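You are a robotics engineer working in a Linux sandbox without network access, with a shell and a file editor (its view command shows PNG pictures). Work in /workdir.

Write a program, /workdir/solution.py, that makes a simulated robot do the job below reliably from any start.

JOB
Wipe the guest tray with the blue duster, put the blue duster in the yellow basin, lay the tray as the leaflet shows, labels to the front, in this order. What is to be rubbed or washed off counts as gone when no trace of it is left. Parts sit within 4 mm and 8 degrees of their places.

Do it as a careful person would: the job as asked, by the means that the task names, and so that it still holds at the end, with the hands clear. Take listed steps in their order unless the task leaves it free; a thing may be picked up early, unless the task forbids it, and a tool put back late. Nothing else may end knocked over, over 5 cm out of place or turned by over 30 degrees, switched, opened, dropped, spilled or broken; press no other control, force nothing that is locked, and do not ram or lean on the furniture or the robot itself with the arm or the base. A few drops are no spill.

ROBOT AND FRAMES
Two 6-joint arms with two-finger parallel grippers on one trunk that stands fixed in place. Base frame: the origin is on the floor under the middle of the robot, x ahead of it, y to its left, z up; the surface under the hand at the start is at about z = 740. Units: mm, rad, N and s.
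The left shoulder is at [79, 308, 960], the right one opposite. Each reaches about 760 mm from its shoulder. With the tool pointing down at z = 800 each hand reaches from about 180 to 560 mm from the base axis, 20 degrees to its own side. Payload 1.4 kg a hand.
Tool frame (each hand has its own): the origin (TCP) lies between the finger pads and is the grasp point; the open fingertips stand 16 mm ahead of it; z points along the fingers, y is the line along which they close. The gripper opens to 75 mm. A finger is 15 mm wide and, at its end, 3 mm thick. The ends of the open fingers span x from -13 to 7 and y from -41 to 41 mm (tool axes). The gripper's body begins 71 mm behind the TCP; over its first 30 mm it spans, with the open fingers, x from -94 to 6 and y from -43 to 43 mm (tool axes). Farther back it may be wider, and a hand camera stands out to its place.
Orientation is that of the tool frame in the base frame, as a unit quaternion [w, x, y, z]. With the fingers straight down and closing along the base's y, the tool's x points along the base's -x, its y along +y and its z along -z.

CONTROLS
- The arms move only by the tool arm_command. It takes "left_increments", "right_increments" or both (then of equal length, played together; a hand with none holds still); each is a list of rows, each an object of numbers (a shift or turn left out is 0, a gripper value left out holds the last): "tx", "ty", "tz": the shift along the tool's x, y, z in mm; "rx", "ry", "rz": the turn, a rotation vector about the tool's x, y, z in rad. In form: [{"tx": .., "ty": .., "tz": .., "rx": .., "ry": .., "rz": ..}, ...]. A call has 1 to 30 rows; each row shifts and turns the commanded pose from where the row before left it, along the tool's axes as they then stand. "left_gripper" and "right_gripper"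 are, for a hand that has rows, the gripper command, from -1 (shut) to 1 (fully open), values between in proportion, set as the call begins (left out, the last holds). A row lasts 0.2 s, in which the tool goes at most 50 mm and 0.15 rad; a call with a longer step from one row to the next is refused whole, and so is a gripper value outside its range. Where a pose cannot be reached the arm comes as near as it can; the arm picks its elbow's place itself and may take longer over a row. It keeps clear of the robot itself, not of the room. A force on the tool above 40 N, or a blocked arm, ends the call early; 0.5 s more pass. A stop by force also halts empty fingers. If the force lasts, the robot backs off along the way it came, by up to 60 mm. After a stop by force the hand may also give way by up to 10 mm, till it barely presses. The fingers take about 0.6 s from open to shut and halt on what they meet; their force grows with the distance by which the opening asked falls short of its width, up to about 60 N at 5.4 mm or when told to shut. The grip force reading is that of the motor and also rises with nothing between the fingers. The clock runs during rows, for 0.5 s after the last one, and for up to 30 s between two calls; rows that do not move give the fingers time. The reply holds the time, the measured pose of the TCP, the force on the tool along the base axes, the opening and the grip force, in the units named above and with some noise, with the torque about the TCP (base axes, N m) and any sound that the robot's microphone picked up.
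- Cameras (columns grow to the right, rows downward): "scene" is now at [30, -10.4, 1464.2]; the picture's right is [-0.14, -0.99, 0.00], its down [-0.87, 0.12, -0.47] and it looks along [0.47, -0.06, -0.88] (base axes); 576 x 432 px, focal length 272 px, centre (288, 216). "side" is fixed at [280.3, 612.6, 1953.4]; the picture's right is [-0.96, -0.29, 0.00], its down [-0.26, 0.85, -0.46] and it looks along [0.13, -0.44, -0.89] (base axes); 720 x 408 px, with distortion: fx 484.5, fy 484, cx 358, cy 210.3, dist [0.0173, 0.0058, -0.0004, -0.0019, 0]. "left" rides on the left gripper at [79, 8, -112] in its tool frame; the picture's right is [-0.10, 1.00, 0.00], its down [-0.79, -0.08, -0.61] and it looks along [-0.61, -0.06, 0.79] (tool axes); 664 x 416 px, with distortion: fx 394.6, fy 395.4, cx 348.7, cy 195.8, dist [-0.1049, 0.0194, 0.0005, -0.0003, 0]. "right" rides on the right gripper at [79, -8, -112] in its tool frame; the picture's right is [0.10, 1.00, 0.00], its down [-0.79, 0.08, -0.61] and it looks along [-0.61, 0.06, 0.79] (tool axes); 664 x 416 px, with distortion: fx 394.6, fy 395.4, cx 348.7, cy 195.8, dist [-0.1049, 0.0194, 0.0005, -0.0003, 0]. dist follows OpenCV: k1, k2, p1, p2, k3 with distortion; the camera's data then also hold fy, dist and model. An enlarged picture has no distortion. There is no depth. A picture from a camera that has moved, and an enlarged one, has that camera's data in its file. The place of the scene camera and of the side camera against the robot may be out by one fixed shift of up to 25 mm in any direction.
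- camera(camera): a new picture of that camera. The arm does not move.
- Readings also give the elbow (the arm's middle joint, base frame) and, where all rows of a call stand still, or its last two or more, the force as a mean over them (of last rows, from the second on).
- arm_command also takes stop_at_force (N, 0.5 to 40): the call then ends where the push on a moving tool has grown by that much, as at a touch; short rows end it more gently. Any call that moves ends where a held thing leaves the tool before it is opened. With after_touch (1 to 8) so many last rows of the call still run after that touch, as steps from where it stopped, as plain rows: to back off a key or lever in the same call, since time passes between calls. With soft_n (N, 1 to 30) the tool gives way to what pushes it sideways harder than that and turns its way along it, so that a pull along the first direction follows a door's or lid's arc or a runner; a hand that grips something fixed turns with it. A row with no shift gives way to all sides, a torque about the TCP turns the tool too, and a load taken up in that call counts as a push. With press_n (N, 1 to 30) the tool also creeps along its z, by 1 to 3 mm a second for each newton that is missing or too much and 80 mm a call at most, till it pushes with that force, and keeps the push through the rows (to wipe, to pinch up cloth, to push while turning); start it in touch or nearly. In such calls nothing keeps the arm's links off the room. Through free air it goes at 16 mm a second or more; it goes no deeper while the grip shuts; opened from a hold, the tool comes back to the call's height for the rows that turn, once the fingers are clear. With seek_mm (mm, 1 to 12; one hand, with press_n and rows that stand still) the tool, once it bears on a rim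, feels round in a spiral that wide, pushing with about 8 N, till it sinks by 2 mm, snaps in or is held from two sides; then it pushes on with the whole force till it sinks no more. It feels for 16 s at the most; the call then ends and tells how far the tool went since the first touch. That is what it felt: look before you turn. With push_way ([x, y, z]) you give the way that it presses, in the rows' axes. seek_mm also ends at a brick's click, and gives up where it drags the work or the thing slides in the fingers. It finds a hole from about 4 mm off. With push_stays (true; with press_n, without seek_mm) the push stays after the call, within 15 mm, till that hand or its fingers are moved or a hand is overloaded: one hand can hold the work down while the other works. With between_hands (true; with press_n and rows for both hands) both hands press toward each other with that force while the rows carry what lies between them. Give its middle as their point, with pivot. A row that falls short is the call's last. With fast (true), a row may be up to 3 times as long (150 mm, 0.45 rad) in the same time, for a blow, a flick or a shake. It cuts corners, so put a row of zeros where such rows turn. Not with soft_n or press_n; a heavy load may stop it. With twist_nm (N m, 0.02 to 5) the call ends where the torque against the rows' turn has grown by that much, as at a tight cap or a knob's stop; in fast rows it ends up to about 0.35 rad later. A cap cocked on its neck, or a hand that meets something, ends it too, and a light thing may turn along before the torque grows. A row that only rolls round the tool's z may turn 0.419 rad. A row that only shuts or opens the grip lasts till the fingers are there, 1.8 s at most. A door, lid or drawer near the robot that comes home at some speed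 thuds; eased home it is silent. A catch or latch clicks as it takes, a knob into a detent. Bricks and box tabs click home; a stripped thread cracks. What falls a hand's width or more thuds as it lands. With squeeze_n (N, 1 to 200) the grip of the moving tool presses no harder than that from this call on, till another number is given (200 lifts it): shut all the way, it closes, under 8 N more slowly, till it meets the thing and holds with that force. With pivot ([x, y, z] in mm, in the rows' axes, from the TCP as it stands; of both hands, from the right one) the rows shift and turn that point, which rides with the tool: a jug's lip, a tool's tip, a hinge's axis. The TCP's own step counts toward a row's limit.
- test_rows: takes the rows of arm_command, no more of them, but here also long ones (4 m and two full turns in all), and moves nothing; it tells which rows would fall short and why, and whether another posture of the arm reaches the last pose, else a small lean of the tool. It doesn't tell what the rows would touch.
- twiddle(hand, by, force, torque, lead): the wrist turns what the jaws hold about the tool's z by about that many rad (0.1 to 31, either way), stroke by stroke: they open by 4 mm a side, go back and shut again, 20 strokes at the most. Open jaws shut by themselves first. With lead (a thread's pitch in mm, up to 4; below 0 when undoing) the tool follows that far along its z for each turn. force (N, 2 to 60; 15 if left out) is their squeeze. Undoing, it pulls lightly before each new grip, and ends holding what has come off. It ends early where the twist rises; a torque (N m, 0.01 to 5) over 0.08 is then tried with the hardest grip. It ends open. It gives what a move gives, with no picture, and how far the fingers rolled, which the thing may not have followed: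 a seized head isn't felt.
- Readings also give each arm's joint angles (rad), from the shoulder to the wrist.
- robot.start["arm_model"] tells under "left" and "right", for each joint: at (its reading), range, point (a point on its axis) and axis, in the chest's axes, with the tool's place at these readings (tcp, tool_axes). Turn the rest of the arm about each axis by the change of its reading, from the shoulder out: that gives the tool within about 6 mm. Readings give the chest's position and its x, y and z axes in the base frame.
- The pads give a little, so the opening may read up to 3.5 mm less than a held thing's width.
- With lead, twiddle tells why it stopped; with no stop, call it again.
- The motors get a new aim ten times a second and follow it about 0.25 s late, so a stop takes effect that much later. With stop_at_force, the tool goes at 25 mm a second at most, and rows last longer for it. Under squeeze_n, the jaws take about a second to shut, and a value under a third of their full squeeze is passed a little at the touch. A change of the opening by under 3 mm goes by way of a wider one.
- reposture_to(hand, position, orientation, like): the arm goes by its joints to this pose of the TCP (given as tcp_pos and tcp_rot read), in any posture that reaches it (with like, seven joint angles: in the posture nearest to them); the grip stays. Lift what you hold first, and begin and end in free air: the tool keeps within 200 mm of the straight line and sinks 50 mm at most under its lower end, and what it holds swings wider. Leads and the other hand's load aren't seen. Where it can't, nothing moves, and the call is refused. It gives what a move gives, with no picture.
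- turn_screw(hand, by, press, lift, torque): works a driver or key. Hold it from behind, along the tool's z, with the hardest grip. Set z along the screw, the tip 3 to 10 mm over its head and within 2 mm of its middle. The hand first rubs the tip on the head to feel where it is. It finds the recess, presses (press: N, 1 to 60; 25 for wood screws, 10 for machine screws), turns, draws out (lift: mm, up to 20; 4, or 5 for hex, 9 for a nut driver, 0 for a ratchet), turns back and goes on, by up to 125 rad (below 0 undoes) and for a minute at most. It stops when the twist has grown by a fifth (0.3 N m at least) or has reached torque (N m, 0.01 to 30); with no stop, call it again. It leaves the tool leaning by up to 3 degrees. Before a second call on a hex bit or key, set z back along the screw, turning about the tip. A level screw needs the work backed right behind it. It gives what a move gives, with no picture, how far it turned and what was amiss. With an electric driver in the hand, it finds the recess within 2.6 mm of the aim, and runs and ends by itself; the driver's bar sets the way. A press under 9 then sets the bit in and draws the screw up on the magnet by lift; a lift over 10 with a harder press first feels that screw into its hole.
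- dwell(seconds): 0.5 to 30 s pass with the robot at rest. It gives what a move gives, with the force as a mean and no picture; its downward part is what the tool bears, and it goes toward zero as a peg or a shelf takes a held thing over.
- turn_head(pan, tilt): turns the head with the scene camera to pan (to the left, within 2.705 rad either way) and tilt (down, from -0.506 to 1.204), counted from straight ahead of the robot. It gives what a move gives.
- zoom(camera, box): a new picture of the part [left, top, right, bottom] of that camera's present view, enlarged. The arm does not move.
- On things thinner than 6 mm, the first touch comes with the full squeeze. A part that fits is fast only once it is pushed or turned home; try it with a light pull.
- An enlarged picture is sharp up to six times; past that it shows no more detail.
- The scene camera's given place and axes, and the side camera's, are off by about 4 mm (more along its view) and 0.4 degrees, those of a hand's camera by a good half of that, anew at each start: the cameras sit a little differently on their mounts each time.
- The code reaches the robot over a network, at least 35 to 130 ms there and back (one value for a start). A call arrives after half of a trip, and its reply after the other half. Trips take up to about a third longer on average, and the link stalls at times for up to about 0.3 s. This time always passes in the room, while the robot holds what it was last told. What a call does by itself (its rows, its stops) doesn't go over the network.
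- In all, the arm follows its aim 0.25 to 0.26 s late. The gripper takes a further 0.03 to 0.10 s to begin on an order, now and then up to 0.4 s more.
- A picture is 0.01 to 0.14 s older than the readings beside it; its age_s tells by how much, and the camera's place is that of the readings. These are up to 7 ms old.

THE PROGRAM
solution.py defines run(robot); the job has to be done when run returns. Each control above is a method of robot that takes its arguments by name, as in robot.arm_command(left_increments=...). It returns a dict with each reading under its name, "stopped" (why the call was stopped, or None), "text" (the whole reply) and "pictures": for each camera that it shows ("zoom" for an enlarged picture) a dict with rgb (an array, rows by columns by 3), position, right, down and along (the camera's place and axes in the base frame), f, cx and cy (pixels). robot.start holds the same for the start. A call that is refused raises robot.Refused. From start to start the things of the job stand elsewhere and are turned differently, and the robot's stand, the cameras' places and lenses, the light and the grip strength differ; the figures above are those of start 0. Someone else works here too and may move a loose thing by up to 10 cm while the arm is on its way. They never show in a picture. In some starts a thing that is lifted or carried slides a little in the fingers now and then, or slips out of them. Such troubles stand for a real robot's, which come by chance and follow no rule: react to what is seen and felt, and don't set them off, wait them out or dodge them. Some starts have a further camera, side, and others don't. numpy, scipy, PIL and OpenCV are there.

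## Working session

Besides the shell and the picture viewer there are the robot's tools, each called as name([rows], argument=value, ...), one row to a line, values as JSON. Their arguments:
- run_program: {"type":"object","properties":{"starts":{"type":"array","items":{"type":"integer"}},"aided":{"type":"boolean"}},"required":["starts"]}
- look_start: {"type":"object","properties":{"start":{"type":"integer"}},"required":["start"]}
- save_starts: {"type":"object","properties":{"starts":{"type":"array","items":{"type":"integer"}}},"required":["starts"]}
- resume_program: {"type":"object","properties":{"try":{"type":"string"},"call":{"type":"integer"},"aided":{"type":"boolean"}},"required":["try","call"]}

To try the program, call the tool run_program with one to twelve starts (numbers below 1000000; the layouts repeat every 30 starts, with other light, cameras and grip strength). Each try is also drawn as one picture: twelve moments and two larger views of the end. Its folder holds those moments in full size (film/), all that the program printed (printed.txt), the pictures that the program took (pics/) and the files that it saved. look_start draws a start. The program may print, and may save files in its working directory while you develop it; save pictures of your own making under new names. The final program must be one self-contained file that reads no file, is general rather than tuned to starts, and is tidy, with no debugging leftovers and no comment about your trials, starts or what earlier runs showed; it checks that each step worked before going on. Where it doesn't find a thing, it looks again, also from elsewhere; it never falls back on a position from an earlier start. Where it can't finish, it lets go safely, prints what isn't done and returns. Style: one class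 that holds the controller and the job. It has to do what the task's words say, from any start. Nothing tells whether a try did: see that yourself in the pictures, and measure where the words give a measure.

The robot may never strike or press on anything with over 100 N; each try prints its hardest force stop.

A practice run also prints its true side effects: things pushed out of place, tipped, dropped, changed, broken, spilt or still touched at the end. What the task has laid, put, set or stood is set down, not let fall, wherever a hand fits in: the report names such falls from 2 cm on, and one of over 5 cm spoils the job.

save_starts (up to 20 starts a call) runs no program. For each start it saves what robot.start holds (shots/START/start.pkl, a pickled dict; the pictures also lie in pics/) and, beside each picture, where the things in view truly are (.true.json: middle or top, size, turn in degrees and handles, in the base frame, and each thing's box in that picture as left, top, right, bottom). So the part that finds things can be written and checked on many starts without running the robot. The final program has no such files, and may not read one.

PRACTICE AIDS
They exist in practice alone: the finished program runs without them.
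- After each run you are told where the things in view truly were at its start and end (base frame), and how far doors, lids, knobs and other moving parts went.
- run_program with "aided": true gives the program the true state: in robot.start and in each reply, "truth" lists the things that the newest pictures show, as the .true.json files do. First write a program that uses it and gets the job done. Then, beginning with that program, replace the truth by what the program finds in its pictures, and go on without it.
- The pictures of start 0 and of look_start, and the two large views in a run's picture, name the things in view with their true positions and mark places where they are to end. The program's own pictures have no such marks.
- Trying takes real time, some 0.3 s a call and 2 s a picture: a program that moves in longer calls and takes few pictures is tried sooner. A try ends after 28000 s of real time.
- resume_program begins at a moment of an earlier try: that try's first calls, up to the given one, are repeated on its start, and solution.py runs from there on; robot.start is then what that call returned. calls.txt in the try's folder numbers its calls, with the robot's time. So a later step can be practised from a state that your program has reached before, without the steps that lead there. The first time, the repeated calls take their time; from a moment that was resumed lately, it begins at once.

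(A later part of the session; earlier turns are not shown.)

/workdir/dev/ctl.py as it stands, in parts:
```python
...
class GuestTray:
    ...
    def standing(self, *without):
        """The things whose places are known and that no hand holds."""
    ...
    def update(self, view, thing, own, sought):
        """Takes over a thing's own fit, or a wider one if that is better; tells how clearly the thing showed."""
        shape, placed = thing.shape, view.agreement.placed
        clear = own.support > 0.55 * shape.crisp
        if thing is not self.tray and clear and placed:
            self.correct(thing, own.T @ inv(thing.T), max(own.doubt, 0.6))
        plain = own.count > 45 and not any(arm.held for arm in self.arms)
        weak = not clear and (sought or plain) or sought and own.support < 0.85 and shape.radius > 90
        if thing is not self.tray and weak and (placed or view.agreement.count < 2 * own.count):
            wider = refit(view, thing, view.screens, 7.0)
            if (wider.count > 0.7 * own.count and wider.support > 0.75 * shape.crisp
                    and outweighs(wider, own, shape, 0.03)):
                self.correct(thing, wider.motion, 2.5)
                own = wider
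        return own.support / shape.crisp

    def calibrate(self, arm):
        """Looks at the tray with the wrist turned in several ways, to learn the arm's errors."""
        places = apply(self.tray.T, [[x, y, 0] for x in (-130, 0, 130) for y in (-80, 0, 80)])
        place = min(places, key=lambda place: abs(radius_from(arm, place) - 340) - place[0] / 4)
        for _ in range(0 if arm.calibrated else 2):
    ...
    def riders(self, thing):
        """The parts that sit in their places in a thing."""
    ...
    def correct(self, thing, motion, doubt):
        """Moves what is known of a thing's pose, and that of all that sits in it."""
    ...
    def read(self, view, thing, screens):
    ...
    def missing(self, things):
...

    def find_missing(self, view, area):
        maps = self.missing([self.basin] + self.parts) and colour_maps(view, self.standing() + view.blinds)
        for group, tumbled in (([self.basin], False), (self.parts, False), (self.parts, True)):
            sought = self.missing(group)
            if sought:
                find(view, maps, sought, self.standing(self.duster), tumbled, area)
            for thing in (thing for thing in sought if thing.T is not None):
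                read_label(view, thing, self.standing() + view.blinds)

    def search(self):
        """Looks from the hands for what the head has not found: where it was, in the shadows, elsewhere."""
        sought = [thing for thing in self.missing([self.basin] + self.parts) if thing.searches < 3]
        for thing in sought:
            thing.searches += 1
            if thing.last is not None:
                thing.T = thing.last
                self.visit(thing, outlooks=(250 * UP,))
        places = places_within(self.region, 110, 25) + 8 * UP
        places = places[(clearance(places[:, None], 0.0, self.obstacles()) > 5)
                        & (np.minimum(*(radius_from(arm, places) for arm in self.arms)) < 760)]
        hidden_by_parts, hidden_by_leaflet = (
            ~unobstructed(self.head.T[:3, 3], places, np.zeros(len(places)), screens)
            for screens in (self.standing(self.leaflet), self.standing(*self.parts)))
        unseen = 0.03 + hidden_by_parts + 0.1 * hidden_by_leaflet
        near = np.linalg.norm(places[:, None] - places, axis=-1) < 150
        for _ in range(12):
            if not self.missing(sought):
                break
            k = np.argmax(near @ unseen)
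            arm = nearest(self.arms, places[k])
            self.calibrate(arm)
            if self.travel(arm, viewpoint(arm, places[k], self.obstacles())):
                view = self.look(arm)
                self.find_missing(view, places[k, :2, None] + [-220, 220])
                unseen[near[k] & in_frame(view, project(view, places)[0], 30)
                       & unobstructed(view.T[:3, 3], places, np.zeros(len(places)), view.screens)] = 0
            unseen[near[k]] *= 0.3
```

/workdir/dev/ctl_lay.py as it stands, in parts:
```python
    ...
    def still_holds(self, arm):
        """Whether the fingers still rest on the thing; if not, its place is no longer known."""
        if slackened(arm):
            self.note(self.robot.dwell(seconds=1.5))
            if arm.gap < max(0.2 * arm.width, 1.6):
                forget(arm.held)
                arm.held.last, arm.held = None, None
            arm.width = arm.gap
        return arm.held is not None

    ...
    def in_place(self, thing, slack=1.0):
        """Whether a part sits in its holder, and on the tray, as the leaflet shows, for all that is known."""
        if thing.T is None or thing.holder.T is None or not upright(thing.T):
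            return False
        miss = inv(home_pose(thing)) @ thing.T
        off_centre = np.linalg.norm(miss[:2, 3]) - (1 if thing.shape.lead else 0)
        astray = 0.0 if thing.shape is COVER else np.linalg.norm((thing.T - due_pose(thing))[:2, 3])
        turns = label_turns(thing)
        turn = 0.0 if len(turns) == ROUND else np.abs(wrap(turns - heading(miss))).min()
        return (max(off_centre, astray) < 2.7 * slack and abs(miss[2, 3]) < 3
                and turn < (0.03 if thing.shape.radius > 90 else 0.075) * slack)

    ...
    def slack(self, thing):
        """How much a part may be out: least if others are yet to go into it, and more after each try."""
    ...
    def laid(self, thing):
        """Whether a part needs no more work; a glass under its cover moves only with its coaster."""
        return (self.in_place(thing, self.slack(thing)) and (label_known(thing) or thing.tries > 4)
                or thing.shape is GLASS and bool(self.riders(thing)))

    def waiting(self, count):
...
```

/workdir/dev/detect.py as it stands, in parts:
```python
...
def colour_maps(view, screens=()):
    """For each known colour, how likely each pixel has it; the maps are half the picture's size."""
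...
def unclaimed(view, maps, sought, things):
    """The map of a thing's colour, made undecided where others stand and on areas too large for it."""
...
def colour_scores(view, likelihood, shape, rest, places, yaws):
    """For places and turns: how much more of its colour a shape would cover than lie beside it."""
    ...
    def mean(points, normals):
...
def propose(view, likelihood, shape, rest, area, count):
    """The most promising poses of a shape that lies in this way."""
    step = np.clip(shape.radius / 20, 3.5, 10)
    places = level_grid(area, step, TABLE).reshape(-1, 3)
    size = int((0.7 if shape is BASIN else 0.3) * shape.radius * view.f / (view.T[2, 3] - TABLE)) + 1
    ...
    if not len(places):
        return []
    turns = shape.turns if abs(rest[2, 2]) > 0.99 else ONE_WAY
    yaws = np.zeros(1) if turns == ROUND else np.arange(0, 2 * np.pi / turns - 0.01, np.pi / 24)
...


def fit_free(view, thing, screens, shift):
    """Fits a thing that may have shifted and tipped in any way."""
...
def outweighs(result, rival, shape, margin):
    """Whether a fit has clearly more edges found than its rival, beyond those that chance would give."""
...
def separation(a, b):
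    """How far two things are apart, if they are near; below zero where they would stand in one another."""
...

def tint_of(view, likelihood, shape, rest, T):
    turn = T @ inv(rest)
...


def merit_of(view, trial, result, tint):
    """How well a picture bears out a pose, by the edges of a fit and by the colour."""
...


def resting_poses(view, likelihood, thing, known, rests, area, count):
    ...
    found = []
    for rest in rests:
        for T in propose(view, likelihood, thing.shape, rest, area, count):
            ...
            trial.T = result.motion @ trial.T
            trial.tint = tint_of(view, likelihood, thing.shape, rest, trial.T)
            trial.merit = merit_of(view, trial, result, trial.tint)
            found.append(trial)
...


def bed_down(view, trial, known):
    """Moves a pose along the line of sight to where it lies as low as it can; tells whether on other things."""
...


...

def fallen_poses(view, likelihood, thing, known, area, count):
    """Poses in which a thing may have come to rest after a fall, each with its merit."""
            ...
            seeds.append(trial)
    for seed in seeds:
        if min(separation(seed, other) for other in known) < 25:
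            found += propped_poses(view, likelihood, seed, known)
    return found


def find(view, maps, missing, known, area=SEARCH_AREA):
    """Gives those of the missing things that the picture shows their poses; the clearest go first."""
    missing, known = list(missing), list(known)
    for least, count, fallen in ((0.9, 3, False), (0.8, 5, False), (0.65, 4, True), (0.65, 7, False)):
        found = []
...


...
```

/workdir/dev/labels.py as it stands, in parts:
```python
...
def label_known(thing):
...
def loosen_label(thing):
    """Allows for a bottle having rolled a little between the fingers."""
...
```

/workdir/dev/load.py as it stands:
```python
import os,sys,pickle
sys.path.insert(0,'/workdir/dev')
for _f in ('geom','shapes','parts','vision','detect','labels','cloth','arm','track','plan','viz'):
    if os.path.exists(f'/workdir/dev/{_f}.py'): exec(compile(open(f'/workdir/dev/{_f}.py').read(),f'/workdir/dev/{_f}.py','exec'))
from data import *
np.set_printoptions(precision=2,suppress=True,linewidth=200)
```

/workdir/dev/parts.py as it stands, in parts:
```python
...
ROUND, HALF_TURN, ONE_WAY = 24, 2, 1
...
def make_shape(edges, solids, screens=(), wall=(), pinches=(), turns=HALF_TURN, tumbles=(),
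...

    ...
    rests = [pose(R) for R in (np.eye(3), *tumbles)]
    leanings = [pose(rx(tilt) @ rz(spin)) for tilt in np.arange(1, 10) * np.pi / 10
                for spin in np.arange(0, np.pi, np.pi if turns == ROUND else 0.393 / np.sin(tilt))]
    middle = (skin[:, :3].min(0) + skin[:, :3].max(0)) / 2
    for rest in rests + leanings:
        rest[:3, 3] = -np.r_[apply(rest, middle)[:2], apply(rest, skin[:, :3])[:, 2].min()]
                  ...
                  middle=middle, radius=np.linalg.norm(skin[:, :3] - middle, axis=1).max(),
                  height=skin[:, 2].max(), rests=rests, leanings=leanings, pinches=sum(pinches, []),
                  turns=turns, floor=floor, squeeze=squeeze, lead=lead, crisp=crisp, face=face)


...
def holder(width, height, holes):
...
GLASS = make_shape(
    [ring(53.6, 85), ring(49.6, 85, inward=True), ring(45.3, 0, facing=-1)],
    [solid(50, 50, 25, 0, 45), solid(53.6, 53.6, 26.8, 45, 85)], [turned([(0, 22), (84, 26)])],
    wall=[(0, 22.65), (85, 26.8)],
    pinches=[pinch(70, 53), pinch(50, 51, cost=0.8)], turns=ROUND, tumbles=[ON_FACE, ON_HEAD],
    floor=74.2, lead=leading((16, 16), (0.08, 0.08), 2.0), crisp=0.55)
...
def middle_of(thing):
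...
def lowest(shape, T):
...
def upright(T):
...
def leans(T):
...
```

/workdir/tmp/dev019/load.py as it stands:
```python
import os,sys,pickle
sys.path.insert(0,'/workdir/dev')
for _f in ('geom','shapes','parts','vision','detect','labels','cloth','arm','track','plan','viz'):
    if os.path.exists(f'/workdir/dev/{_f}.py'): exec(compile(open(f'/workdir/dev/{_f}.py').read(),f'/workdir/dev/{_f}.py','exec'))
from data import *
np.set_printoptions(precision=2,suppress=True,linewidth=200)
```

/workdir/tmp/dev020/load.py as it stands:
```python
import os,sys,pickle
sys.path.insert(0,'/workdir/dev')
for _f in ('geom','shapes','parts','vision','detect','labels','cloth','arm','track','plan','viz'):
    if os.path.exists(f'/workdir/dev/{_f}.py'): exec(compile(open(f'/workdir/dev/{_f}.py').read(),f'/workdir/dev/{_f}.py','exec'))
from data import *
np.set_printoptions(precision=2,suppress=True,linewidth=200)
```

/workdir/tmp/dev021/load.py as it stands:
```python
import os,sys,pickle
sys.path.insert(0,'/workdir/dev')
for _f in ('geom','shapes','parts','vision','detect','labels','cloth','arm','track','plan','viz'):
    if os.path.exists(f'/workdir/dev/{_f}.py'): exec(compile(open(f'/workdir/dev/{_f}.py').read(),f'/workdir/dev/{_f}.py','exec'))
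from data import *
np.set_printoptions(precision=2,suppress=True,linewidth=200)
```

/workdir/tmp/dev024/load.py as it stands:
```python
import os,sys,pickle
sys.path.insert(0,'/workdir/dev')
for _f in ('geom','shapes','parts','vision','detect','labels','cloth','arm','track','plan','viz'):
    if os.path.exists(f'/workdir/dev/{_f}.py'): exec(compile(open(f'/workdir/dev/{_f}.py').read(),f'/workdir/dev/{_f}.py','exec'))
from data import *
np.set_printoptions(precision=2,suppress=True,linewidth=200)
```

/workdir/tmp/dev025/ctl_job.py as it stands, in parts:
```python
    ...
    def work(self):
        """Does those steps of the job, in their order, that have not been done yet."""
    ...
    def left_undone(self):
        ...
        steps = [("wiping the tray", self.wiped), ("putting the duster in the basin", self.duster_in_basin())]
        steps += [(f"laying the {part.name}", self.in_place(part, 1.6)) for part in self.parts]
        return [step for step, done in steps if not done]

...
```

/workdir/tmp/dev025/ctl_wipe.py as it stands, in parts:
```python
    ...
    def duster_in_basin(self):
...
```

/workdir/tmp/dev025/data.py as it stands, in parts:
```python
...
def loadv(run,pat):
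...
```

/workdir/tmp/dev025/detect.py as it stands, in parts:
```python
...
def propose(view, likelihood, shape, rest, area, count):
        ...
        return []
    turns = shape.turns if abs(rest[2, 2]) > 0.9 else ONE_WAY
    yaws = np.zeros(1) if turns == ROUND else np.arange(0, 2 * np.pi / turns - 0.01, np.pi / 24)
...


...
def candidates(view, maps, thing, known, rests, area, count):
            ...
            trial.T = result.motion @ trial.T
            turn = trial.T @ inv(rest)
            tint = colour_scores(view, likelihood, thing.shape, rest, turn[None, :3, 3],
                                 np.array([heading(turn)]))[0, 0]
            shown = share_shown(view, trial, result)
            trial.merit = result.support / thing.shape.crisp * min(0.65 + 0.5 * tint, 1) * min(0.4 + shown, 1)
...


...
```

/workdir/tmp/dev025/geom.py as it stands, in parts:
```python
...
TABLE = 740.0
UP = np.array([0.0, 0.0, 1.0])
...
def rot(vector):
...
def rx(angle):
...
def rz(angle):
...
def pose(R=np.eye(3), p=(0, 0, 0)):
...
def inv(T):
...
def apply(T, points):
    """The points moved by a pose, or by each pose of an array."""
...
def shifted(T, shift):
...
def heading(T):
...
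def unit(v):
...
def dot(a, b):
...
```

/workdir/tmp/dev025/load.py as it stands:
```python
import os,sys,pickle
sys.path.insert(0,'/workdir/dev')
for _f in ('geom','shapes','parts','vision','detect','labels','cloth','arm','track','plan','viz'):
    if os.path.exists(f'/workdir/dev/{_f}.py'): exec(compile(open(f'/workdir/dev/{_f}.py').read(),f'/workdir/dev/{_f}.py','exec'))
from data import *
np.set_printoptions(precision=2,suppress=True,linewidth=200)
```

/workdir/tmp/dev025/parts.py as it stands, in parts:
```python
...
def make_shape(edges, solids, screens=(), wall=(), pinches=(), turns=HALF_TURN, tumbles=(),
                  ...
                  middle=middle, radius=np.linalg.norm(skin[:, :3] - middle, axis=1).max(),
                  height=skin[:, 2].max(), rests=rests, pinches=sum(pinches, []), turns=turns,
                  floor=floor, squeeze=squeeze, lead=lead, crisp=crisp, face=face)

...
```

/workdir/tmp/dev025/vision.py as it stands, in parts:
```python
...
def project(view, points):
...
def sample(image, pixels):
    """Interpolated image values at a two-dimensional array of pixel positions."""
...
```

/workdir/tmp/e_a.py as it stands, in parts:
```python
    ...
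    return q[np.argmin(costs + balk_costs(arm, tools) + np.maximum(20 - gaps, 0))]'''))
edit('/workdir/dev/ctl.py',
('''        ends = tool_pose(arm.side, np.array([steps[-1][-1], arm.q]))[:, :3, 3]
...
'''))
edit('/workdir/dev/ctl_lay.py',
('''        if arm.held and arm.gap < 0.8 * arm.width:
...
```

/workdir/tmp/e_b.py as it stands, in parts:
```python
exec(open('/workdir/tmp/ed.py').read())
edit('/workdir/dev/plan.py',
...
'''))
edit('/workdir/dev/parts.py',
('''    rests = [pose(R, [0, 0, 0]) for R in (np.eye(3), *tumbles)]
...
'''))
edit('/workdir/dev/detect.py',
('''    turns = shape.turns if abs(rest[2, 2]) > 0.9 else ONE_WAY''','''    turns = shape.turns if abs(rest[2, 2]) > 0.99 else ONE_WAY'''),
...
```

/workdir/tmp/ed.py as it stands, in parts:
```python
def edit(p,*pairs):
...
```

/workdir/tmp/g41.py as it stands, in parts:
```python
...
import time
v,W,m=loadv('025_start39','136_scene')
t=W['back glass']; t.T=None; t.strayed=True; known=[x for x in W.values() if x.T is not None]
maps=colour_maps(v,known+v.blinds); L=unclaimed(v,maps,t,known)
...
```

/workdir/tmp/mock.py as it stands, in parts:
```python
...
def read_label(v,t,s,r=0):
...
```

View /workdir/tmp/a.png

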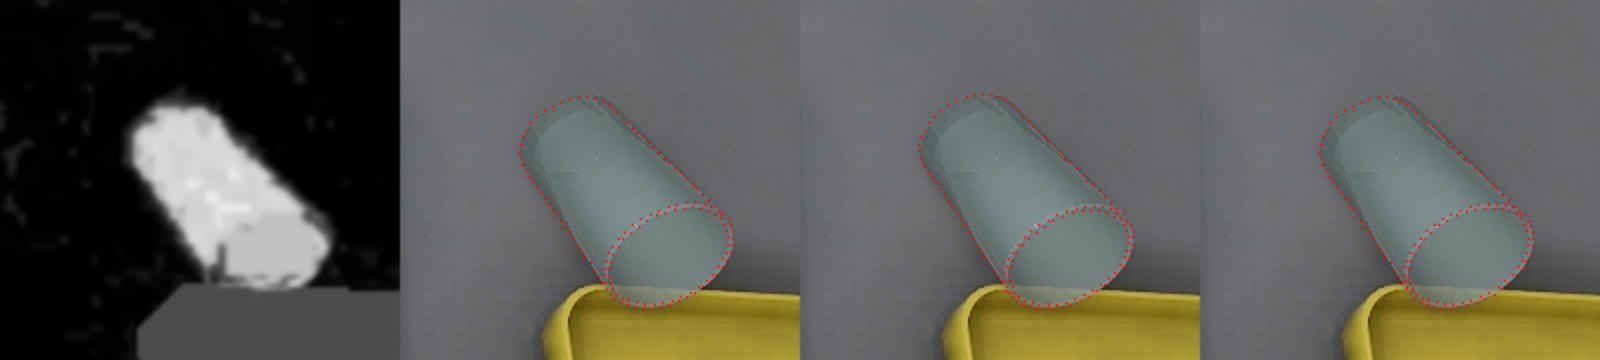

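```bash
cd /workdir && cat > tmp/e_b2.py <<'EOF'
exec(open('/workdir/tmp/ed.py').read())
edit('/workdir/dev/parts.py',
(('''    leanings = [pose(''','''    middle = (skin'''),''),
('''    for rest in rests + leanings:''','''    for rest in rests:'''),
('''height=skin[:, 2].max(), rests=rests, leanings=leanings, pinches=sum(pinches, []),
                  turns=turns, floor=floor,''','''height=skin[:, 2].max(), rests=rests, pinches=sum(pinches, []), turns=turns,
                  floor=floor,'''))
edit('/workdir/dev/detect.py',
('''    turns = shape.turns if abs(rest[2, 2]) > 0.99 else ONE_WAY''','''    turns = shape.turns if abs(rest[2, 2]) > 0.9 else ONE_WAY'''),
(('''def tint_of(''','''def merit_of('''),''),
('''            trial.tint = tint_of(view, likelihood, thing.shape, rest, trial.T)
''','''            turn = trial.T @ inv(rest)
            trial.tint = colour_scores(view, likelihood, thing.shape, rest, turn[None, :3, 3],
                                       np.array([heading(turn)]))[0, 0]
'''),
(('''def bed_down(''','''def fallen_poses('''),
'''def lowered(view, shape, T):
    """A pose, or each of many, moved along the line of sight until the shape touches the table."""
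    sight = view.T[:3, 3] - apply(T, shape.middle)
    return shifted(T, (TABLE - lowest(shape, T))[..., None] * sight / sight[..., 2:])


def bed_down(view, trial, known):
    """Moves a pose along the line of sight to lie as low as it can; tells whether it rests on other things."""
    trial.T, sight = lowered(view, trial.shape, trial.T), view.T[:3, 3] - middle_of(trial)
    for _ in range(40):
        gap = min(separation(trial, other) for other in known)
        if gap > -2:
            break
        trial.T = shifted(trial.T, -gap * sight / sight[2])
    lifted = Record(shape=trial.shape, T=shifted(trial.T, 9 * UP))
    return min(separation(lifted, other) for other in known) < 6.5 or gap < 1 and trial.T[2, 3] > TABLE + 15


def outline_scores(view, likelihood, shape, poses):
    """For poses of any kind: how much more of its colour a shape would cover than lie around it."""
    pixels, depth = project(view, apply(poses, shape.skin[:, :3]))
    facing = (shape.skin[:, 3:] @ apply(inv(poses), view.T[:3, 3]).T).T > dot(shape.skin[:, 3:], shape.skin[:, :3])
    shown, ways = facing & shape.tinted, rz(np.arange(16) * np.pi / 8)[:, :2, 0]
    around = np.take_along_axis(pixels, (pixels @ ways.T).argmax(1)[..., None], 1) + 3.5 * view.f / depth.mean() * ways
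    around = np.hstack([share * around + (1 - share) * np.roll(around, 1, 1) for share in (0.25, 0.5, 0.75)])
    return (dot(sample(likelihood, pixels / 2), shown) / (shown.sum(1) + 1e-6)
            - 0.7 * sample(likelihood, around / 2).mean(1))


def propped_poses(view, likelihood, seed, known):
    """Poses near a seed in which a thing would lie on or against others, each with its merit."""
    rng, shape, found = np.random.default_rng(0), seed.shape, []
    poses = seed.T[None, None]
    for count, shift, turn in ((1500, 4.0, 3.0), (30, 4.0, 0.2), (30, 2.0, 0.12), (30, 1.0, 0.06)):
        steps = rng.standard_normal((len(poses) * count, 6)) * np.repeat([shift, turn], 3)
        poses = np.repeat(poses.reshape(-1, 4, 4), count, 0)
        R = Rotation.from_rotvec(steps[:, 3:]).as_matrix() @ poses[:, :3, :3]
        poses = lowered(view, shape, pose(R, apply(poses, shape.middle) + steps[:, :3] - R @ shape.middle))
        scores = outline_scores(view, likelihood, shape, poses).reshape(-1, count)
        best = np.argsort(-scores[0])[:24] if len(scores) == 1 else scores.argmax(1) + count * np.arange(len(scores))
        poses, tints = poses[best], scores.ravel()[best]
    for T, tint in zip([seed.T, *poses], [seed.tint, *tints]):
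        trial = Record(shape=shape, colour=seed.colour, T=T)
        for shift in (4.0, 2.0):
            bed_down(view, trial, known)
            result = fit_free(view, trial, known + view.blinds, shift)
            trial.T = result.motion @ trial.T
        trial.merit = merit_of(view, trial, result, tint) - (0.08 if bed_down(view, trial, known) else 0.4)
        found.append(trial)
    return found


'''))
EOF
python3 tmp/e_b2.py; ./py ../tmp/g39.py
```

```text
1.7688319683074951
[ 395.25 -271.61  785.96] [-0.85 -0.24  0.47] 0.67 True 745 []
[ 395.35 -271.62  785.88] [-0.85 -0.24  0.47] 0.67 True 745 []
[ 395.32 -271.66  785.9 ] [-0.85 -0.24  0.47] 0.67 True 745 []
[ 395.28 -271.63  785.94] [-0.85 -0.24  0.47] 0.66 True 745 []
[ 395.11 -271.63  785.97] [-0.85 -0.24  0.47] 0.65 True 745 []
[ 395.13 -271.61  786.03] [-0.85 -0.24  0.47] 0.65 True 745 []
[ 395.1  -271.65  786.07] [-0.85 -0.24  0.47] 0.65 True 745 []
[('tooth glass', {'name': 'tooth glass', 'centre': [555.0, -125.0, 783.0], 'size': [54.0, 53.0, 85.0], 'yaw': 73.0, 'tilt': 0, 'foot_top_z': [740.0, 825.0]})]
1.7594234943389893
[ 389.39 -273.23  789.08] [ 0.02 -0.62 -0.78] 0.48 True 740 []
[ 384.76 -269.71  796.35] [-0.77 -0.63 -0.08] 0.41 True 767 []
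[ 385.09 -269.65  796.58] [-0.78 -0.62 -0.09] 0.4 True 767 []
[ 385.03 -269.63  796.66] [-0.78 -0.62 -0.09] 0.4 True 767 []
[ 385.04 -269.63  796.65] [-0.78 -0.62 -0.09] 0.4 True 767 []
[ 385.16 -269.64  796.59] [-0.78 -0.62 -0.09] 0.4 True 767 []
[ 385.14 -269.63  796.61] [-0.78 -0.62 -0.09] 0.4 True 767 []
[('tooth glass', {'name': 'tooth glass', 'centre': [555.0, -125.0, 783.0], 'size': [54.0, 53.0, 85.0], 'yaw': 73.0, 'tilt': 0, 'foot_top_z': [740.0, 825.0]})]
```

```bash
cd /workdir && cat > tmp/e_b3.py <<'EOF'
exec(open('/workdir/tmp/ed.py').read())
edit('/workdir/dev/detect.py',
(('''def propped_poses(''','''    for T, tint in zip([seed.T'''),
'''def propped_poses(view, likelihood, seed, known):
    """Poses near a seed in which a thing would lie on or against others, each with its merit.

    They start at random turns, and each climbs to where its outline fits the thing's colour best.
    """
    rng, shape, found = np.random.default_rng(0), seed.shape, []
    R, places = Rotation.random(36, 0).as_matrix(), np.tile(middle_of(seed), (36, 1))
    for shift, turn in ((6.0, 0.4), (4.0, 0.3), (3.0, 0.2), (2.0, 0.12), (1.0, 0.06)):
        steps = np.repeat([shift, turn], 3) * np.r_[np.zeros((1, 6)), rng.standard_normal((30, 6))]
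        R = Rotation.from_rotvec(steps[:, 3:]).as_matrix() @ R[:, None]
        poses = lowered(view, shape, pose(R, places[:, None] + steps[:, :3] - R @ shape.middle))
        scores = outline_scores(view, likelihood, shape, poses.reshape(-1, 4, 4)).reshape(len(R), -1)
        poses, tints = poses[np.arange(len(R)), scores.argmax(1)], scores.max(1)
        R, places = poses[:, :3, :3], apply(poses, shape.middle)
'''),
('''(0.65, 4, True)''','''(0.58, 4, True)'''))
EOF
python3 tmp/e_b3.py; ./py ../tmp/g39.py
```

```text
2.3397457599639893
[ 392.87 -272.56  786.02] [ 0.88  0.15 -0.46] 0.53 True 743 []
[ 392.89 -272.55  786.01] [ 0.88  0.15 -0.46] 0.52 True 743 []
[ 378.69 -260.5   814.76] [-0.12 -0.67 -0.73] 0.49 True 766 []
[ 378.84 -260.57  814.55] [-0.11 -0.67 -0.73] 0.48 True 766 []
[ 389.82 -274.25  785.94] [ 0.81  0.01 -0.59] 0.47 True 740 []
[ 390.9  -274.85  787.1 ] [ 0.85 -0.   -0.53] 0.47 True 742 []
[ 389.52 -274.59  785.77] [ 0.82  0.03 -0.58] 0.47 True 740 []
[('tooth glass', {'name': 'tooth glass', 'centre': [555.0, -125.0, 783.0], 'size': [54.0, 53.0, 85.0], 'yaw': 73.0, 'tilt': 0, 'foot_top_z': [740.0, 825.0]})]
2.3343849182128906
[ 389.37 -273.45  788.85] [ 0.01 -0.63 -0.78] 0.47 True 740 []
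[ 383.22 -264.84  802.4 ] [-0.9  -0.34 -0.27] 0.45 True 765 []
[ 385.15 -269.6   796.6 ] [-0.78 -0.63 -0.09] 0.4 True 767 []
[ 384.98 -269.63  796.66] [-0.78 -0.63 -0.09] 0.4 True 767 []
[ 385.16 -269.6   796.62] [-0.78 -0.62 -0.09] 0.39 True 767 []
[ 385.03 -269.68  796.58] [-0.78 -0.62 -0.08] 0.38 True 766 []
[ 385.01 -269.65  796.67] [-0.78 -0.62 -0.09] 0.38 True 767 []
[('tooth glass', {'name': 'tooth glass', 'centre': [555.0, -125.0, 783.0], 'size': [54.0, 53.0, 85.0], 'yaw': 73.0, 'tilt': 0, 'foot_top_z': [740.0, 825.0]})]
```

```bash
cd /workdir && cat > tmp/g42.py <<'EOF'
from load import *
v,W,m=loadv('025_start39','136_scene')
t=W['back glass']; t.T=None; t.strayed=True; known=[x for x in W.values() if x.T is not None]
maps=colour_maps(v,known+v.blinds); L=unclaimed(v,maps,t,known); shape=GLASS
ax=unit(np.array([-.85,-.25,.47])); R=rot(unit(np.cross(UP,ax))*np.arccos(ax[2])); T=lowered(v,GLASS,pose(R,np.array([401,-276,773.])-R@GLASS.middle))
print('true',apply(T,GLASS.middle),outline_scores(v,L,GLASS,T[None]))
rng=np.random.default_rng(0)
R, places = Rotation.random(36, 0).as_matrix(), np.tile([401.8,-283,766], (36, 1))
for shift, turn in ((6.0, 0.4), (4.0, 0.3), (3.0, 0.2), (2.0, 0.12), (1.0, 0.06)):
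    steps = np.repeat([shift, turn], 3) * np.r_[np.zeros((1, 6)), rng.standard_normal((30, 6))]
    R = Rotation.from_rotvec(steps[:, 3:]).as_matrix() @ R[:, None]
    poses = lowered(v, shape, pose(R, places[:, None] + steps[:, :3] - R @ shape.middle))
    scores = outline_scores(v, L, shape, poses.reshape(-1, 4, 4)).reshape(len(R), -1)
    poses, tints = poses[np.arange(len(R)), scores.argmax(1)], scores.max(1)
    R, places = poses[:, :3, :3], apply(poses, shape.middle)
for k in np.argsort(-tints)[::2]: print(places[k].round(),R[k,:,2],tints[k].round(3))
EOF
./py ../tmp/g42.py
```

```text
true [ 396.39 -272.39  781.44] [0.53]
[ 401. -279.  773.] [-0.41 -0.89  0.21] 0.565
[ 400. -280.  766.] [0.62 0.79 0.03] 0.56
[ 397. -278.  774.] [ 0.44  0.88 -0.19] 0.553
[ 392. -275.  786.] [-0.07  0.75  0.66] 0.55
[ 402. -276.  767.] [-0.68 -0.73 -0.01] 0.55
[ 399. -275.  777.] [-0.22 -0.92  0.33] 0.546
[ 400. -276.  784.] [ 0.84  0.12 -0.52] 0.544
[ 400. -282.  782.] [ 0.03  0.91 -0.42] 0.542
[ 395. -272.  787.] [-0.1  -0.76 -0.64] 0.539
[ 394. -273.  783.] [0.06 0.84 0.54] 0.538
[ 395. -271.  786.] [ 0.76  0.29 -0.58] 0.537
[ 401. -282.  767.] [-0.67 -0.74 -0.01] 0.536
[ 394. -275.  783.] [0.13 0.84 0.52] 0.531
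[ 392. -276.  779.] [ 0.02 -0.92  0.39] 0.525
[ 404. -278.  774.] [ 0.92  0.33 -0.19] 0.523
[ 397. -279.  769.] [-0.72 -0.69 -0.06] 0.514
[ 390. -271.  783.] [ 0.79 -0.28  0.55] 0.505
[ 399. -271.  780.] [ 0.67  0.64 -0.37] 0.492
```

```bash
cd /workdir && cat > tmp/e_b4.py <<'EOF'
exec(open('/workdir/tmp/ed.py').read())
edit('/workdir/dev/detect.py',
(('''def propped_poses(''','''def fallen_poses('''),
'''def tipped_poses(view, likelihood, shape, place):
    """Poses near a place, turned in all ways, whose outlines fit the colour best, and their scores."""
    R = np.array([rz(yaw) @ rx(tilt) @ rz(spin) for tilt in np.arange(0.17, np.pi, 0.35)
                  for yaw in np.arange(0, 2 * np.pi, 0.35 / np.sin(tilt))
                  for spin in np.arange(1 if shape.turns == ROUND else 8) * np.pi / 8])
    rng, places = np.random.default_rng(0), np.tile(place, (len(R), 1))
    for shift, turn, count in ((7.0, 0.0, 200), (3.5, 0.07, 100), (2.0, 0.04, 60)):
        steps = np.repeat([shift, turn], 3) * np.r_[np.zeros((1, 6)), rng.standard_normal((20, 6))]
        R = Rotation.from_rotvec(steps[:, 3:]).as_matrix()[:, None] @ R
        poses = lowered(view, shape, pose(R, places + steps[:, None, :3] - R @ shape.middle))
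        scores = np.array([outline_scores(view, likelihood, shape, each) for each in poses])
        best = np.argsort(-scores.max(0))[:count]
        poses, scores = poses[scores.argmax(0)[best], best], scores.max(0)[best]
        R, places = poses[:, :3, :3], apply(poses, shape.middle)
    return poses, scores


def propped_poses(view, likelihood, seed, known):
    """Poses near a seed in which a thing would lie on or against others, each with its merit."""
    poses, tints = tipped_poses(view, likelihood, seed.shape, middle_of(seed))
    found = [Record(shape=seed.shape, colour=seed.colour, T=T, tint=tint)
             for T, tint in zip([seed.T, *poses], [seed.tint, *tints])]
    for shift, count in ((4.5, 12), (4.0, 6), (2.0, 6)):
        for trial in found:
            bed_down(view, trial, known)
            result = fit_free(view, trial, known + view.blinds, shift)
            trial.T = result.motion @ trial.T
            trial.merit = merit_of(view, trial, result, trial.tint)
        found = sorted(found, key=lambda trial: -trial.merit)[:count]
    for trial in found:
        trial.merit -= 0.08 if bed_down(view, trial, known) else 0.4
    return found


'''))
EOF
python3 tmp/e_b4.py; ./py ../tmp/g39.py
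```

```text
2.808239698410034
[ 395.31 -271.59  785.93] [-0.85 -0.24  0.47] 0.67 True 745 []
[ 395.05 -271.67  786.01] [-0.85 -0.24  0.47] 0.66 True 745 []
[ 395.11 -271.63  786.07] [-0.85 -0.24  0.47] 0.65 True 745 []
[ 395.11 -271.71  785.98] [-0.85 -0.24  0.47] 0.65 True 745 []
[ 395.11 -271.67  785.97] [-0.85 -0.24  0.47] 0.65 True 745 []
[ 395.05 -271.68  786.03] [-0.85 -0.24  0.47] 0.63 True 745 []
[ 399.94 -283.48  766.29] [-0.7  -0.71 -0.  ] 0.37 False 740 ['basin']
[('tooth glass', {'name': 'tooth glass', 'centre': [555.0, -125.0, 783.0], 'size': [54.0, 53.0, 85.0], 'yaw': 73.0, 'tilt': 0, 'foot_top_z': [740.0, 825.0]})]
2.62091326713562
[ 389.46 -273.36  788.82] [ 0.01 -0.63 -0.78] 0.47 True 740 []
[ 401.82 -283.19  766.29] [-0.79 -0.62 -0.  ] 0.36 False 740 ['basin']
[ 397.94 -272.91  781.24] [-0.85 -0.25  0.46] 0.34 True 740 []
[ 397.88 -272.88  781.24] [-0.85 -0.25  0.46] 0.33 True 740 []
[ 397.9  -272.94  781.07] [-0.85 -0.25  0.46] 0.32 True 740 []
[ 398.1  -273.08  780.97] [-0.85 -0.25  0.46] 0.32 True 740 []
[ 402.06 -282.28  766.29] [0.55 0.84 0.  ] 0.3 False 740 ['basin']
[('tooth glass', {'name': 'tooth glass', 'centre': [555.0, -125.0, 783.0], 'size': [54.0, 53.0, 85.0], 'yaw': 73.0, 'tilt': 0, 'foot_top_z': [740.0, 825.0]})]
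```

```bash
cd /workdir && cat > tmp/e_b5.py <<'EOF'
exec(open('/workdir/tmp/ed.py').read())
edit('/workdir/dev/detect.py',
(('''    lifted = Record(''','''def outline_scores('''),'''    return gap < 7


'''),
('''    for seed in seeds:
        if min(separation(seed, other) for other in known) < 25:
''','''    for seed in seeds:
        gap = min(separation(seed, other) for other in known)
        if gap < 25 and (seed.merit < 0.85 or gap < -3):
'''))
edit('/workdir/dev/ctl.py',
(('''    def find_missing(self''','''    def search(self)'''),
'''    def find_missing(self, view, area):
        maps = self.missing([self.basin] + self.parts) and colour_maps(view, self.standing() + view.blinds)
        for sought in (self.missing([self.basin]), self.missing(self.parts)):
            find(view, maps, sought, self.standing() if self.duster_in_basin() else self.standing(self.duster), area)
            for thing in (thing for thing in sought if thing.T is not None):
                read_label(view, thing, self.standing() + view.blinds)

'''),
('''                self.correct(thing, wider.motion, 2.5)
                own = wider
        return''','''                self.correct(thing, wider.motion, 2.5)
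                own = wider
        if sought and placed and thing.strayed and thing.holder:
            free = fit_free(view, thing, view.screens, 6.0)
            if free.support > 0.65 * shape.crisp and outweighs(free, own, shape, 0 if leans(thing.T) else 0.12):
                self.correct(thing, free.motion, 2.5)
                own = free
        return'''))
edit('/workdir/dev/ctl_lay.py',
('''        arm.held = None
        loosen_label(thing)
''','''        arm.held, thing.strayed = None, thing.strayed and T is arm.source
        loosen_label(thing)
'''),
('''        if thing.T is None or thing.holder.T is None or not upright(thing.T):
''','''        if thing.T is None or thing.holder.T is None or thing.T[2, 2] < 0.995:
'''),
('''        """Whether a part needs no more work; a glass under its cover moves only with its coaster."""
        return (self.in_place(thing, self.slack(thing)) and (label_known(thing) or thing.tries > 4)
                or thing.shape is GLASS and bool(self.riders(thing)))
''','''        """Whether a part needs no more work."""
        return self.in_place(thing, self.slack(thing)) and (label_known(thing) or thing.tries > 4) or self.covered(thing)

    def covered(self, thing):
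        """Whether a part is a glass under its cover, which moves only with its coaster."""
        return thing.shape is GLASS and bool(self.riders(thing))
'''))
edit('/workdir/dev/ctl_job.py',
('''self.in_place(part, 1.6)) for part in self.parts]''','''self.in_place(part, 3.0 if self.covered(part) else 1.6))
                  for part in self.parts]'''))
EOF
python3 tmp/e_b5.py; ./py ../tmp/g39.py; cat dev/ctl_wipe.py dev/cloth.py; cat tmp/mock.py
```

```text
2.664414882659912
[ 395.31 -271.59  785.93] [-0.85 -0.24  0.47] 0.67 True 745 []
[ 395.05 -271.67  786.01] [-0.85 -0.24  0.47] 0.66 True 745 []
[ 395.11 -271.63  786.07] [-0.85 -0.24  0.47] 0.65 True 745 []
[ 395.11 -271.71  785.98] [-0.85 -0.24  0.47] 0.65 True 745 []
[ 395.11 -271.67  785.97] [-0.85 -0.24  0.47] 0.65 True 745 []
[ 395.05 -271.68  786.03] [-0.85 -0.24  0.47] 0.63 True 745 []
[ 399.94 -283.48  766.29] [-0.7  -0.71 -0.  ] 0.37 False 740 ['basin']
[('tooth glass', {'name': 'tooth glass', 'centre': [555.0, -125.0, 783.0], 'size': [54.0, 53.0, 85.0], 'yaw': 73.0, 'tilt': 0, 'foot_top_z': [740.0, 825.0]})]
2.510014533996582
[ 397.94 -272.91  781.24] [-0.85 -0.25  0.46] 0.66 True 740 []
[ 397.88 -272.88  781.24] [-0.85 -0.25  0.46] 0.65 True 740 []
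[ 397.9  -272.94  781.07] [-0.85 -0.25  0.46] 0.64 True 740 []
[ 398.1  -273.08  780.97] [-0.85 -0.25  0.46] 0.64 True 740 []
[ 394.7  -274.12  782.35] [ 0.88  0.16 -0.46] 0.5 True 740 []
[ 389.46 -273.36  788.82] [ 0.01 -0.63 -0.78] 0.47 True 740 []
[ 401.82 -283.19  766.29] [-0.79 -0.62 -0.  ] 0.36 False 740 ['basin']
[('tooth glass', {'name': 'tooth glass', 'centre': [555.0, -125.0, 783.0], 'size': [54.0, 53.0, 85.0], 'yaw': 73.0, 'tilt': 0, 'foot_top_z': [740.0, 825.0]})]

    # ------------------------------------------------------------ wiping

    def move_duster(self, arm, targets):
        """Lays the duster, which the arm holds, down at one of these poses."""
        move = best_place(arm, DUSTER, self.in_hand(arm), targets, self.obstacles(), False)
        if move:
            move.release = 55.0
            self.put(move)

    def fetch_duster(self, arm):
        """Gets the duster into this hand, by way of the tray if only the other arm reaches it."""
        other = self.arms[arm is self.arms[0]]
        for _ in range(8):
            if self.disturbed or self.missing([self.duster]):
                self.survey()
            if arm.held:
                return True
            if other.held:
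                spots = apply(self.tray.T, level_grid(((-90, 91), (-45, 46)), 15, TRAY.floor).reshape(-1, 3))
                spot = spots[np.maximum(radius_from(arm, spots), radius_from(other, spots)).argmin()]
                self.move_duster(other, flat(*spot, heading(self.tray.T) + np.arange(24) * np.pi / 12))
                self.disturbed = True
                continue
            for hand in (arm, other) if self.duster.T is not None else ():
                picks = pick_options(hand, self.duster, self.obstacles(self.duster))
                if picks.costs.min(initial=np.inf) < (3 if hand is arm else np.inf):
                    spins = np.abs(readings_for(hand, picks.tools)[:, 5])
                    self.take(self.duster, move_with(hand, picks, np.argmin(picks.costs + 0.2 * spins)))
                    break
        return False

    def rub(self, arm, patch, R):
        """Rubs over a patch of the tray with the duster, and tells whether that went through."""
        def tools(corners, press):
            return pose(R, apply(self.tray.T, np.c_[corners, np.full(len(corners), RUB_LEVEL - press)]))

        corners = strokes(patch)
        if not self.travel(arm, readings_for(arm, tools(corners, -28)[0])):
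            self.still_holds(arm)
            return False
        view = self.look(arm)
        if view.clarity.get("tray", 1.0) < 0.4 or np.linalg.norm(view.agreement.step[:3]) > 6:
            self.rise(arm)
            before = self.tray.T
            self.survey()
            if np.linalg.norm(between(before, self.tray.T)[:3]) > 3:
                return False
            self.travel(arm, readings_for(arm, tools(corners, -28)[0]))
        poses = np.vstack([tools(corners[:1], -28), tools(corners, RUB_PRESS)])
        legs = [reachable_part(arm, tool_line(a, b, 10.0, 0.1)) for a, b in zip(poses, poses[1:])]
        finished = self.follow(arm, legs, 120.0, free=False)
        return self.still_holds(arm) and finished

    def rub_all(self, patches):
        """Shares the patches out between the arms; the one nearer to the basin begins."""
        for patch in patches:
            corners = np.array([[x, y, RUB_LEVEL] for x in np.linspace(patch.low[0], patch.high[0], 4)
                                for y in np.linspace(patch.low[1], patch.high[1], 4)])
            patch.plans = [plan_rub(arm, apply(self.tray.T, corners), self.obstacles(self.duster)) for arm in self.arms]
        first = int(nearest(self.arms, self.basin.T[:3, 3]) is self.arms[1])
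        for patch in patches:
            patch.hand = first if patch.plans[first].cost < patch.plans[1 - first].cost + 0.7 else 1 - first
        for patch in sorted(patches, key=lambda patch: patch.hand != first):
            arm, plan = self.arms[patch.hand], patch.plans[patch.hand]
            for _ in range(3 if np.isfinite(plan.cost) else 0):
                if self.fetch_duster(arm) and self.rub(arm, patch, plan.R):
                    break

    def duster_in_basin(self):
        if self.duster.T is None or self.basin.T is None or any(arm.held is self.duster for arm in self.arms):
            return False
        return (np.abs(apply(inv(self.basin.T), self.duster.T[:3, 3])[:2]) < 25).all()

    def stow_duster(self):
        """Puts the duster in the basin, and tells whether the head sees it there."""
        for _ in range(5):
            arm = self.basin.T is not None and nearest(self.arms, self.basin.T[:3, 3])
            if arm and self.fetch_duster(arm) and self.basin.T is not None:
                self.move_duster(arm, self.basin.T @ flat(0, 0, BASIN.floor, np.arange(4) * np.pi / 2))
            self.survey()
            if self.duster_in_basin():
                return True
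        return False

    def marks(self):
        view = self.overview(apply(self.tray.T, TRAY.skin[:, :3]))
        return find_marks(view, self.tray, self.obstacles())

    def wipe(self):
        """Wipes the whole floor of the tray, then whatever still shows, and puts the duster away."""
        marks = self.marks()
        patches = [patch_around(np.array([x, y]), np.array([48.0, 46.0]), 1)
                   for x, y in ((90, -40), (90, 40), (0, 40), (0, -40), (-90, -40), (-90, 40))]
        patches += patches_for(marks[marks[:, 2] > 0.25])
        for _ in range(5):
            self.rub_all(patches)
            if not self.stow_duster():
                return False
            patches = patches_for(self.marks())
            if not patches:
                return True
        return False


# ---------------------------------------------------------------- the duster and the dirt

FLOOR_HALF = np.array([169.0, 121.0])
RUB_HALF = FLOOR_HALF - 42
RUB_LEVEL, RUB_PRESS = 27.5, 11.0


def deep_blue(colours):
    red, green, blue = np.moveaxis(np.log(colours + 6), -1, 0)
    return (blue - green > 0.5) & (blue - red > 0.55)


def duster_share(view, duster):
    """How much of what the picture shows of the duster's supposed middle is deep blue."""
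    points = apply(duster.T, level_grid(((-30, 31), (-30, 31)), 6, 12).reshape(-1, 3))
    pixels = project(view, points)[0]
    shown = in_frame(view, pixels) & unobstructed(view.T[:3, 3], points, np.full(len(points), id(duster)), view.screens)
    return (deep_blue(sample(view.smooth, pixels[None])[0]) & shown).sum() / max(shown.sum(), 1)


def find_duster(view, known):
    """The pose of the largest deep blue patch that has about the duster's size, or nothing."""
    mask = cv2.morphologyEx(np.uint8(deep_blue(view.smooth)), cv2.MORPH_OPEN, np.ones((5, 5)))
    found = []
    for border in cv2.findContours(mask, cv2.RETR_EXTERNAL, cv2.CHAIN_APPROX_NONE)[0]:
        points = on_level(view, border[:, 0], TABLE + 14)[:, :2].astype(np.float32)
        moments = cv2.moments(points)
        if 2500 < moments["m00"] < 45000:
            middle = np.array([moments["m10"], moments["m01"], TABLE * moments["m00"]]) / moments["m00"]
            yaw = wrap(np.radians(cv2.minAreaRect(points)[2]), np.pi / 2)
            found.append((moments["m00"], flat(*middle[:2], support_level(middle, known), yaw)))
    return max(found, key=lambda entry: entry[0])[1] if found else None


def find_marks(view, tray, known):
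    """Places on the tray's floor, in its own axes, that are darker than all around, and by how much."""
    grid = level_grid(np.c_[-FLOOR_HALF, FLOOR_HALF], 0.7, TRAY.floor)
    points = apply(tray.T, grid.reshape(-1, 3)).reshape(grid.shape)
    light = cv2.GaussianBlur(np.log(sample(view.rgb, project(view, points)[0]).mean(-1) + 5), (0, 0), 1.3)
    depth = cv2.morphologyEx(light, cv2.MORPH_BLACKHAT, np.ones((15, 15)))
    depth -= cv2.medianBlur(cv2.blur(depth, (15, 15)), 5) / 2
    peaks = (depth == cv2.dilate(depth, np.ones((9, 9)))) & (np.abs(grid[..., :2]) < FLOOR_HALF - 16).all(-1)
    peaks &= depth > np.clip(8 * np.median(np.abs(depth)), 0.02, 0.05)
    shown = unobstructed(view.T[:3, 3], points[peaks], np.zeros(peaks.sum()), known)
    return np.c_[grid[peaks][:, :2], depth[peaks]][shown]


def patch_around(middle, half, rounds):
    """A rectangle to rub over, kept so far from the rim that the duster does not push the tray."""
    half = np.minimum(half, RUB_HALF)
    middle = np.clip(middle, half - RUB_HALF, RUB_HALF - half)
    return Record(low=middle - half, high=middle + half, rounds=rounds)


def patches_for(marks):
    """Patches that cover these marks, with the more rounds the darker the mark."""
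    patches = []
    for x, y, depth in marks[np.argsort(-marks[:, 2])]:
        if not any(np.abs(np.clip([x, y], -RUB_HALF, RUB_HALF) - (patch.low + patch.high) / 2).max() < 24
                   for patch in patches):
            patches.append(patch_around(np.array([x, y]), np.array([22.0, 22.0]), 3 + int(12 * depth)))
    return patches


def strokes(patch):
    """The corners of a path that runs to and fro over a patch both ways, and round its edge."""
    (x0, y0), (x1, y1) = patch.low, patch.high
    xs, ys = (np.linspace(a, b, int((b - a) / 32) + 2) for a, b in ((x0, x1), (y0, y1)))
    along = [(x, y) for k, y in enumerate(ys) for x in (x0, x1)[::(-1) ** k]]
    across = [(x, y) for k, x in enumerate(xs) for y in (y1, y0)[::(-1) ** k]]
    return np.array((along + across + [(x1, y0), (x0, y0)]) * patch.rounds)
# control-flow fuzz: perfect kinematics, faked vision with random failures
import sys,os,pickle,random,traceback,time
os.makedirs('/tmp/mock',exist_ok=True); os.chdir('/tmp/mock')
src=open('/workdir/solution.py').read()
src=src[:src.index('# ---- development only')]
s=int(sys.argv[1]); P=float(sys.argv[2]); V=len(sys.argv)>3; random.seed(s)
G={}; exec(compile(src,'solution.py','exec'),G); globals().update({k:v for k,v in G.items() if not k.startswith('__')})
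start=pickle.load(open(f'/workdir/shots/{s}/start.pkl','rb'))
Tc,TR=pickle.load(open(f'/workdir/tmp/w{s}.pkl','rb')); TR={n:t for n,(t,i) in TR.items()}
class Robot:
    class Refused(Exception): pass
    def __init__(s): s.start=start; s.q={n:read_joints(start,n) for n in SIDES}; s.cmd={n:tool_pose(SIDES[n],s.q[n]) for n in SIDES}; s.gap={n:75. for n in SIDES}; s.t=0
    def reply(s,stopped=None):
        r=dict(stopped=stopped,text='',clock=s.t)
        for n,k in SIDES.items():
            q=s.q[n]; r[n+'_joint angles']=[-k*q[0],q[1],0,q[2],q[3],np.pi/2-k*q[4],-k*q[5]]; r[n+'_tcp_pos']=tool_pose(k,q)[:3,3]; r[n+'_finger_gap']=s.gap[n]
        return r
    def go(s,n):
        q=solve_joints(SIDES[n],s.cmd[n])
        if np.isfinite(q).all(): s.q[n]=np.clip(s.q[n],q-FRICTION-SAG,q+FRICTION-SAG)
    def arm_command(s,**k):
        for n in SIDES:
            if n+'_gripper' in k:
                s.gap[n]=(k[n+'_gripper']+1)*37.5
                if s.gap[n]==0 and random.random()>P: s.gap[n]=cur[0]
            assert len(k.get(n+'_increments',[]))<=30
            for r in k.get(n+'_increments',[]):
                v=np.array([r[x] for x in ROW_KEYS]); assert np.isfinite(v).all() and np.linalg.norm(v[:3])<=50 and np.linalg.norm(v[3:])<=0.15
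                s.cmd[n]=s.cmd[n]@pose(rot(v[3:]),v[:3]); s.go(n); s.t+=0.2
                if random.random()<P/150:
                    if random.random()<0.5: s.gap[n]=0.
                    return s.reply('stop')
        s.t+=0.7; return s.reply()
    def reposture_to(s,hand,position,orientation,like):
        if random.random()<P: raise s.Refused('no')
        w,x,y,z=orientation; s.cmd[hand]=pose(Rotation.from_quat([x,y,z,w]).as_matrix(),position); s.go(hand); return s.reply()
    def turn_head(s,**k): pass
    def dwell(s,seconds): return s.reply()
    def camera(s,camera): return dict(pictures={camera:start['pictures'][camera]})
    def zoom(s,camera,box): return dict(pictures=dict(zoom={**start['pictures'][camera]}))
cur=[0]
_take=GuestTray.take
LOG=[]
def take(self,t,m): LOG.append(f'{t.name}:{m.kind}/{m.arm.name[0]}{getattr(m,"cost",99):.0f}') if hasattr(m,'kind') else 0; cur[0]=10. if t is self.duster else m.width; return _take(self,t,m)
GuestTray.take=take
_hk=GuestTray.hook
def hook(self,t,m):
    LOG.append(f'{t.name}:hook/{m.arm.name[0]}99'); _hk(self,t,m)
    if t.T is not None and random.random()>P: t.T=TR[t.name]=shifted(t.T,m.way*0.8)
GuestTray.hook=hook
_lg=GuestTray.let_go
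def let_go(self,arm,T,o): TR[arm.held.name]=T; _lg(self,arm,T,o)
GuestTray.let_go=let_go
def fit(view,things,*a,**k):
    bad=random.random()<P/3
    return Record(step=np.zeros(6),information=np.zeros((6,6)),support=0.1 if bad else 0.9,count=300,each=[Record(T=t.T,doubt=1.,count=100,support=0.05 if random.random()<P/40 else 0.9) for t in things],motion=np.eye(4))
def find(view,maps,missing,known,*a):
    for t in missing:
        if random.random()>P and TR.get(t.name) is not None:
            t.T=TR[t.name]
            if t.tries and random.random()<P*2 and t.T[2,3]<741: t.T=flat(*t.T[:2,3],TABLE,random.random()*6)@random.choice(t.shape.rests)
def find_tray(v,m,t): t.T=TR['tray']; v.T=Tc
def find_leaflet(v,t): t.T=TR['leaflet']
TR['duster']=TR['basin']@flat(0,0,4)
def read_label(v,t,s,r=0):
    if t.label is not None and random.random()<(0.6 if P else 1): t.label=t.label*0; t.label[0,len(t.name)%2 if t.shape is not BOTTLE else 17*len(t.name)%180]=20
G.update(fit=fit,find=find,find_tray=find_tray,find_leaflet=find_leaflet,read_label=read_label,find_duster=lambda v,k:None if random.random()<P else TR['duster'],
  duster_share=lambda *a:random.random()>P,find_marks=lambda *a:np.zeros((0,3)),colour_maps=lambda *a:1)
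GuestTray.overview=lambda self,p=None: make_view(start['pictures']['scene'],self.head.T)
_f=GuestTray.run
def fin(self): _f(self); print(s,'t',round(self.robot.t),'cpu',round(time.process_time()),''.join(str(p.tries) for p in self.parts),*[l for l in LOG if V or 'aside' in l or 6<int(l.split('/')[-1][1:])<50 or int(l.split('/')[-1][1:])>=50],end=' ')
GuestTray.run=fin
try: G['run'](Robot())
except Exception: print(s,traceback.format_exc()[-900:])
```

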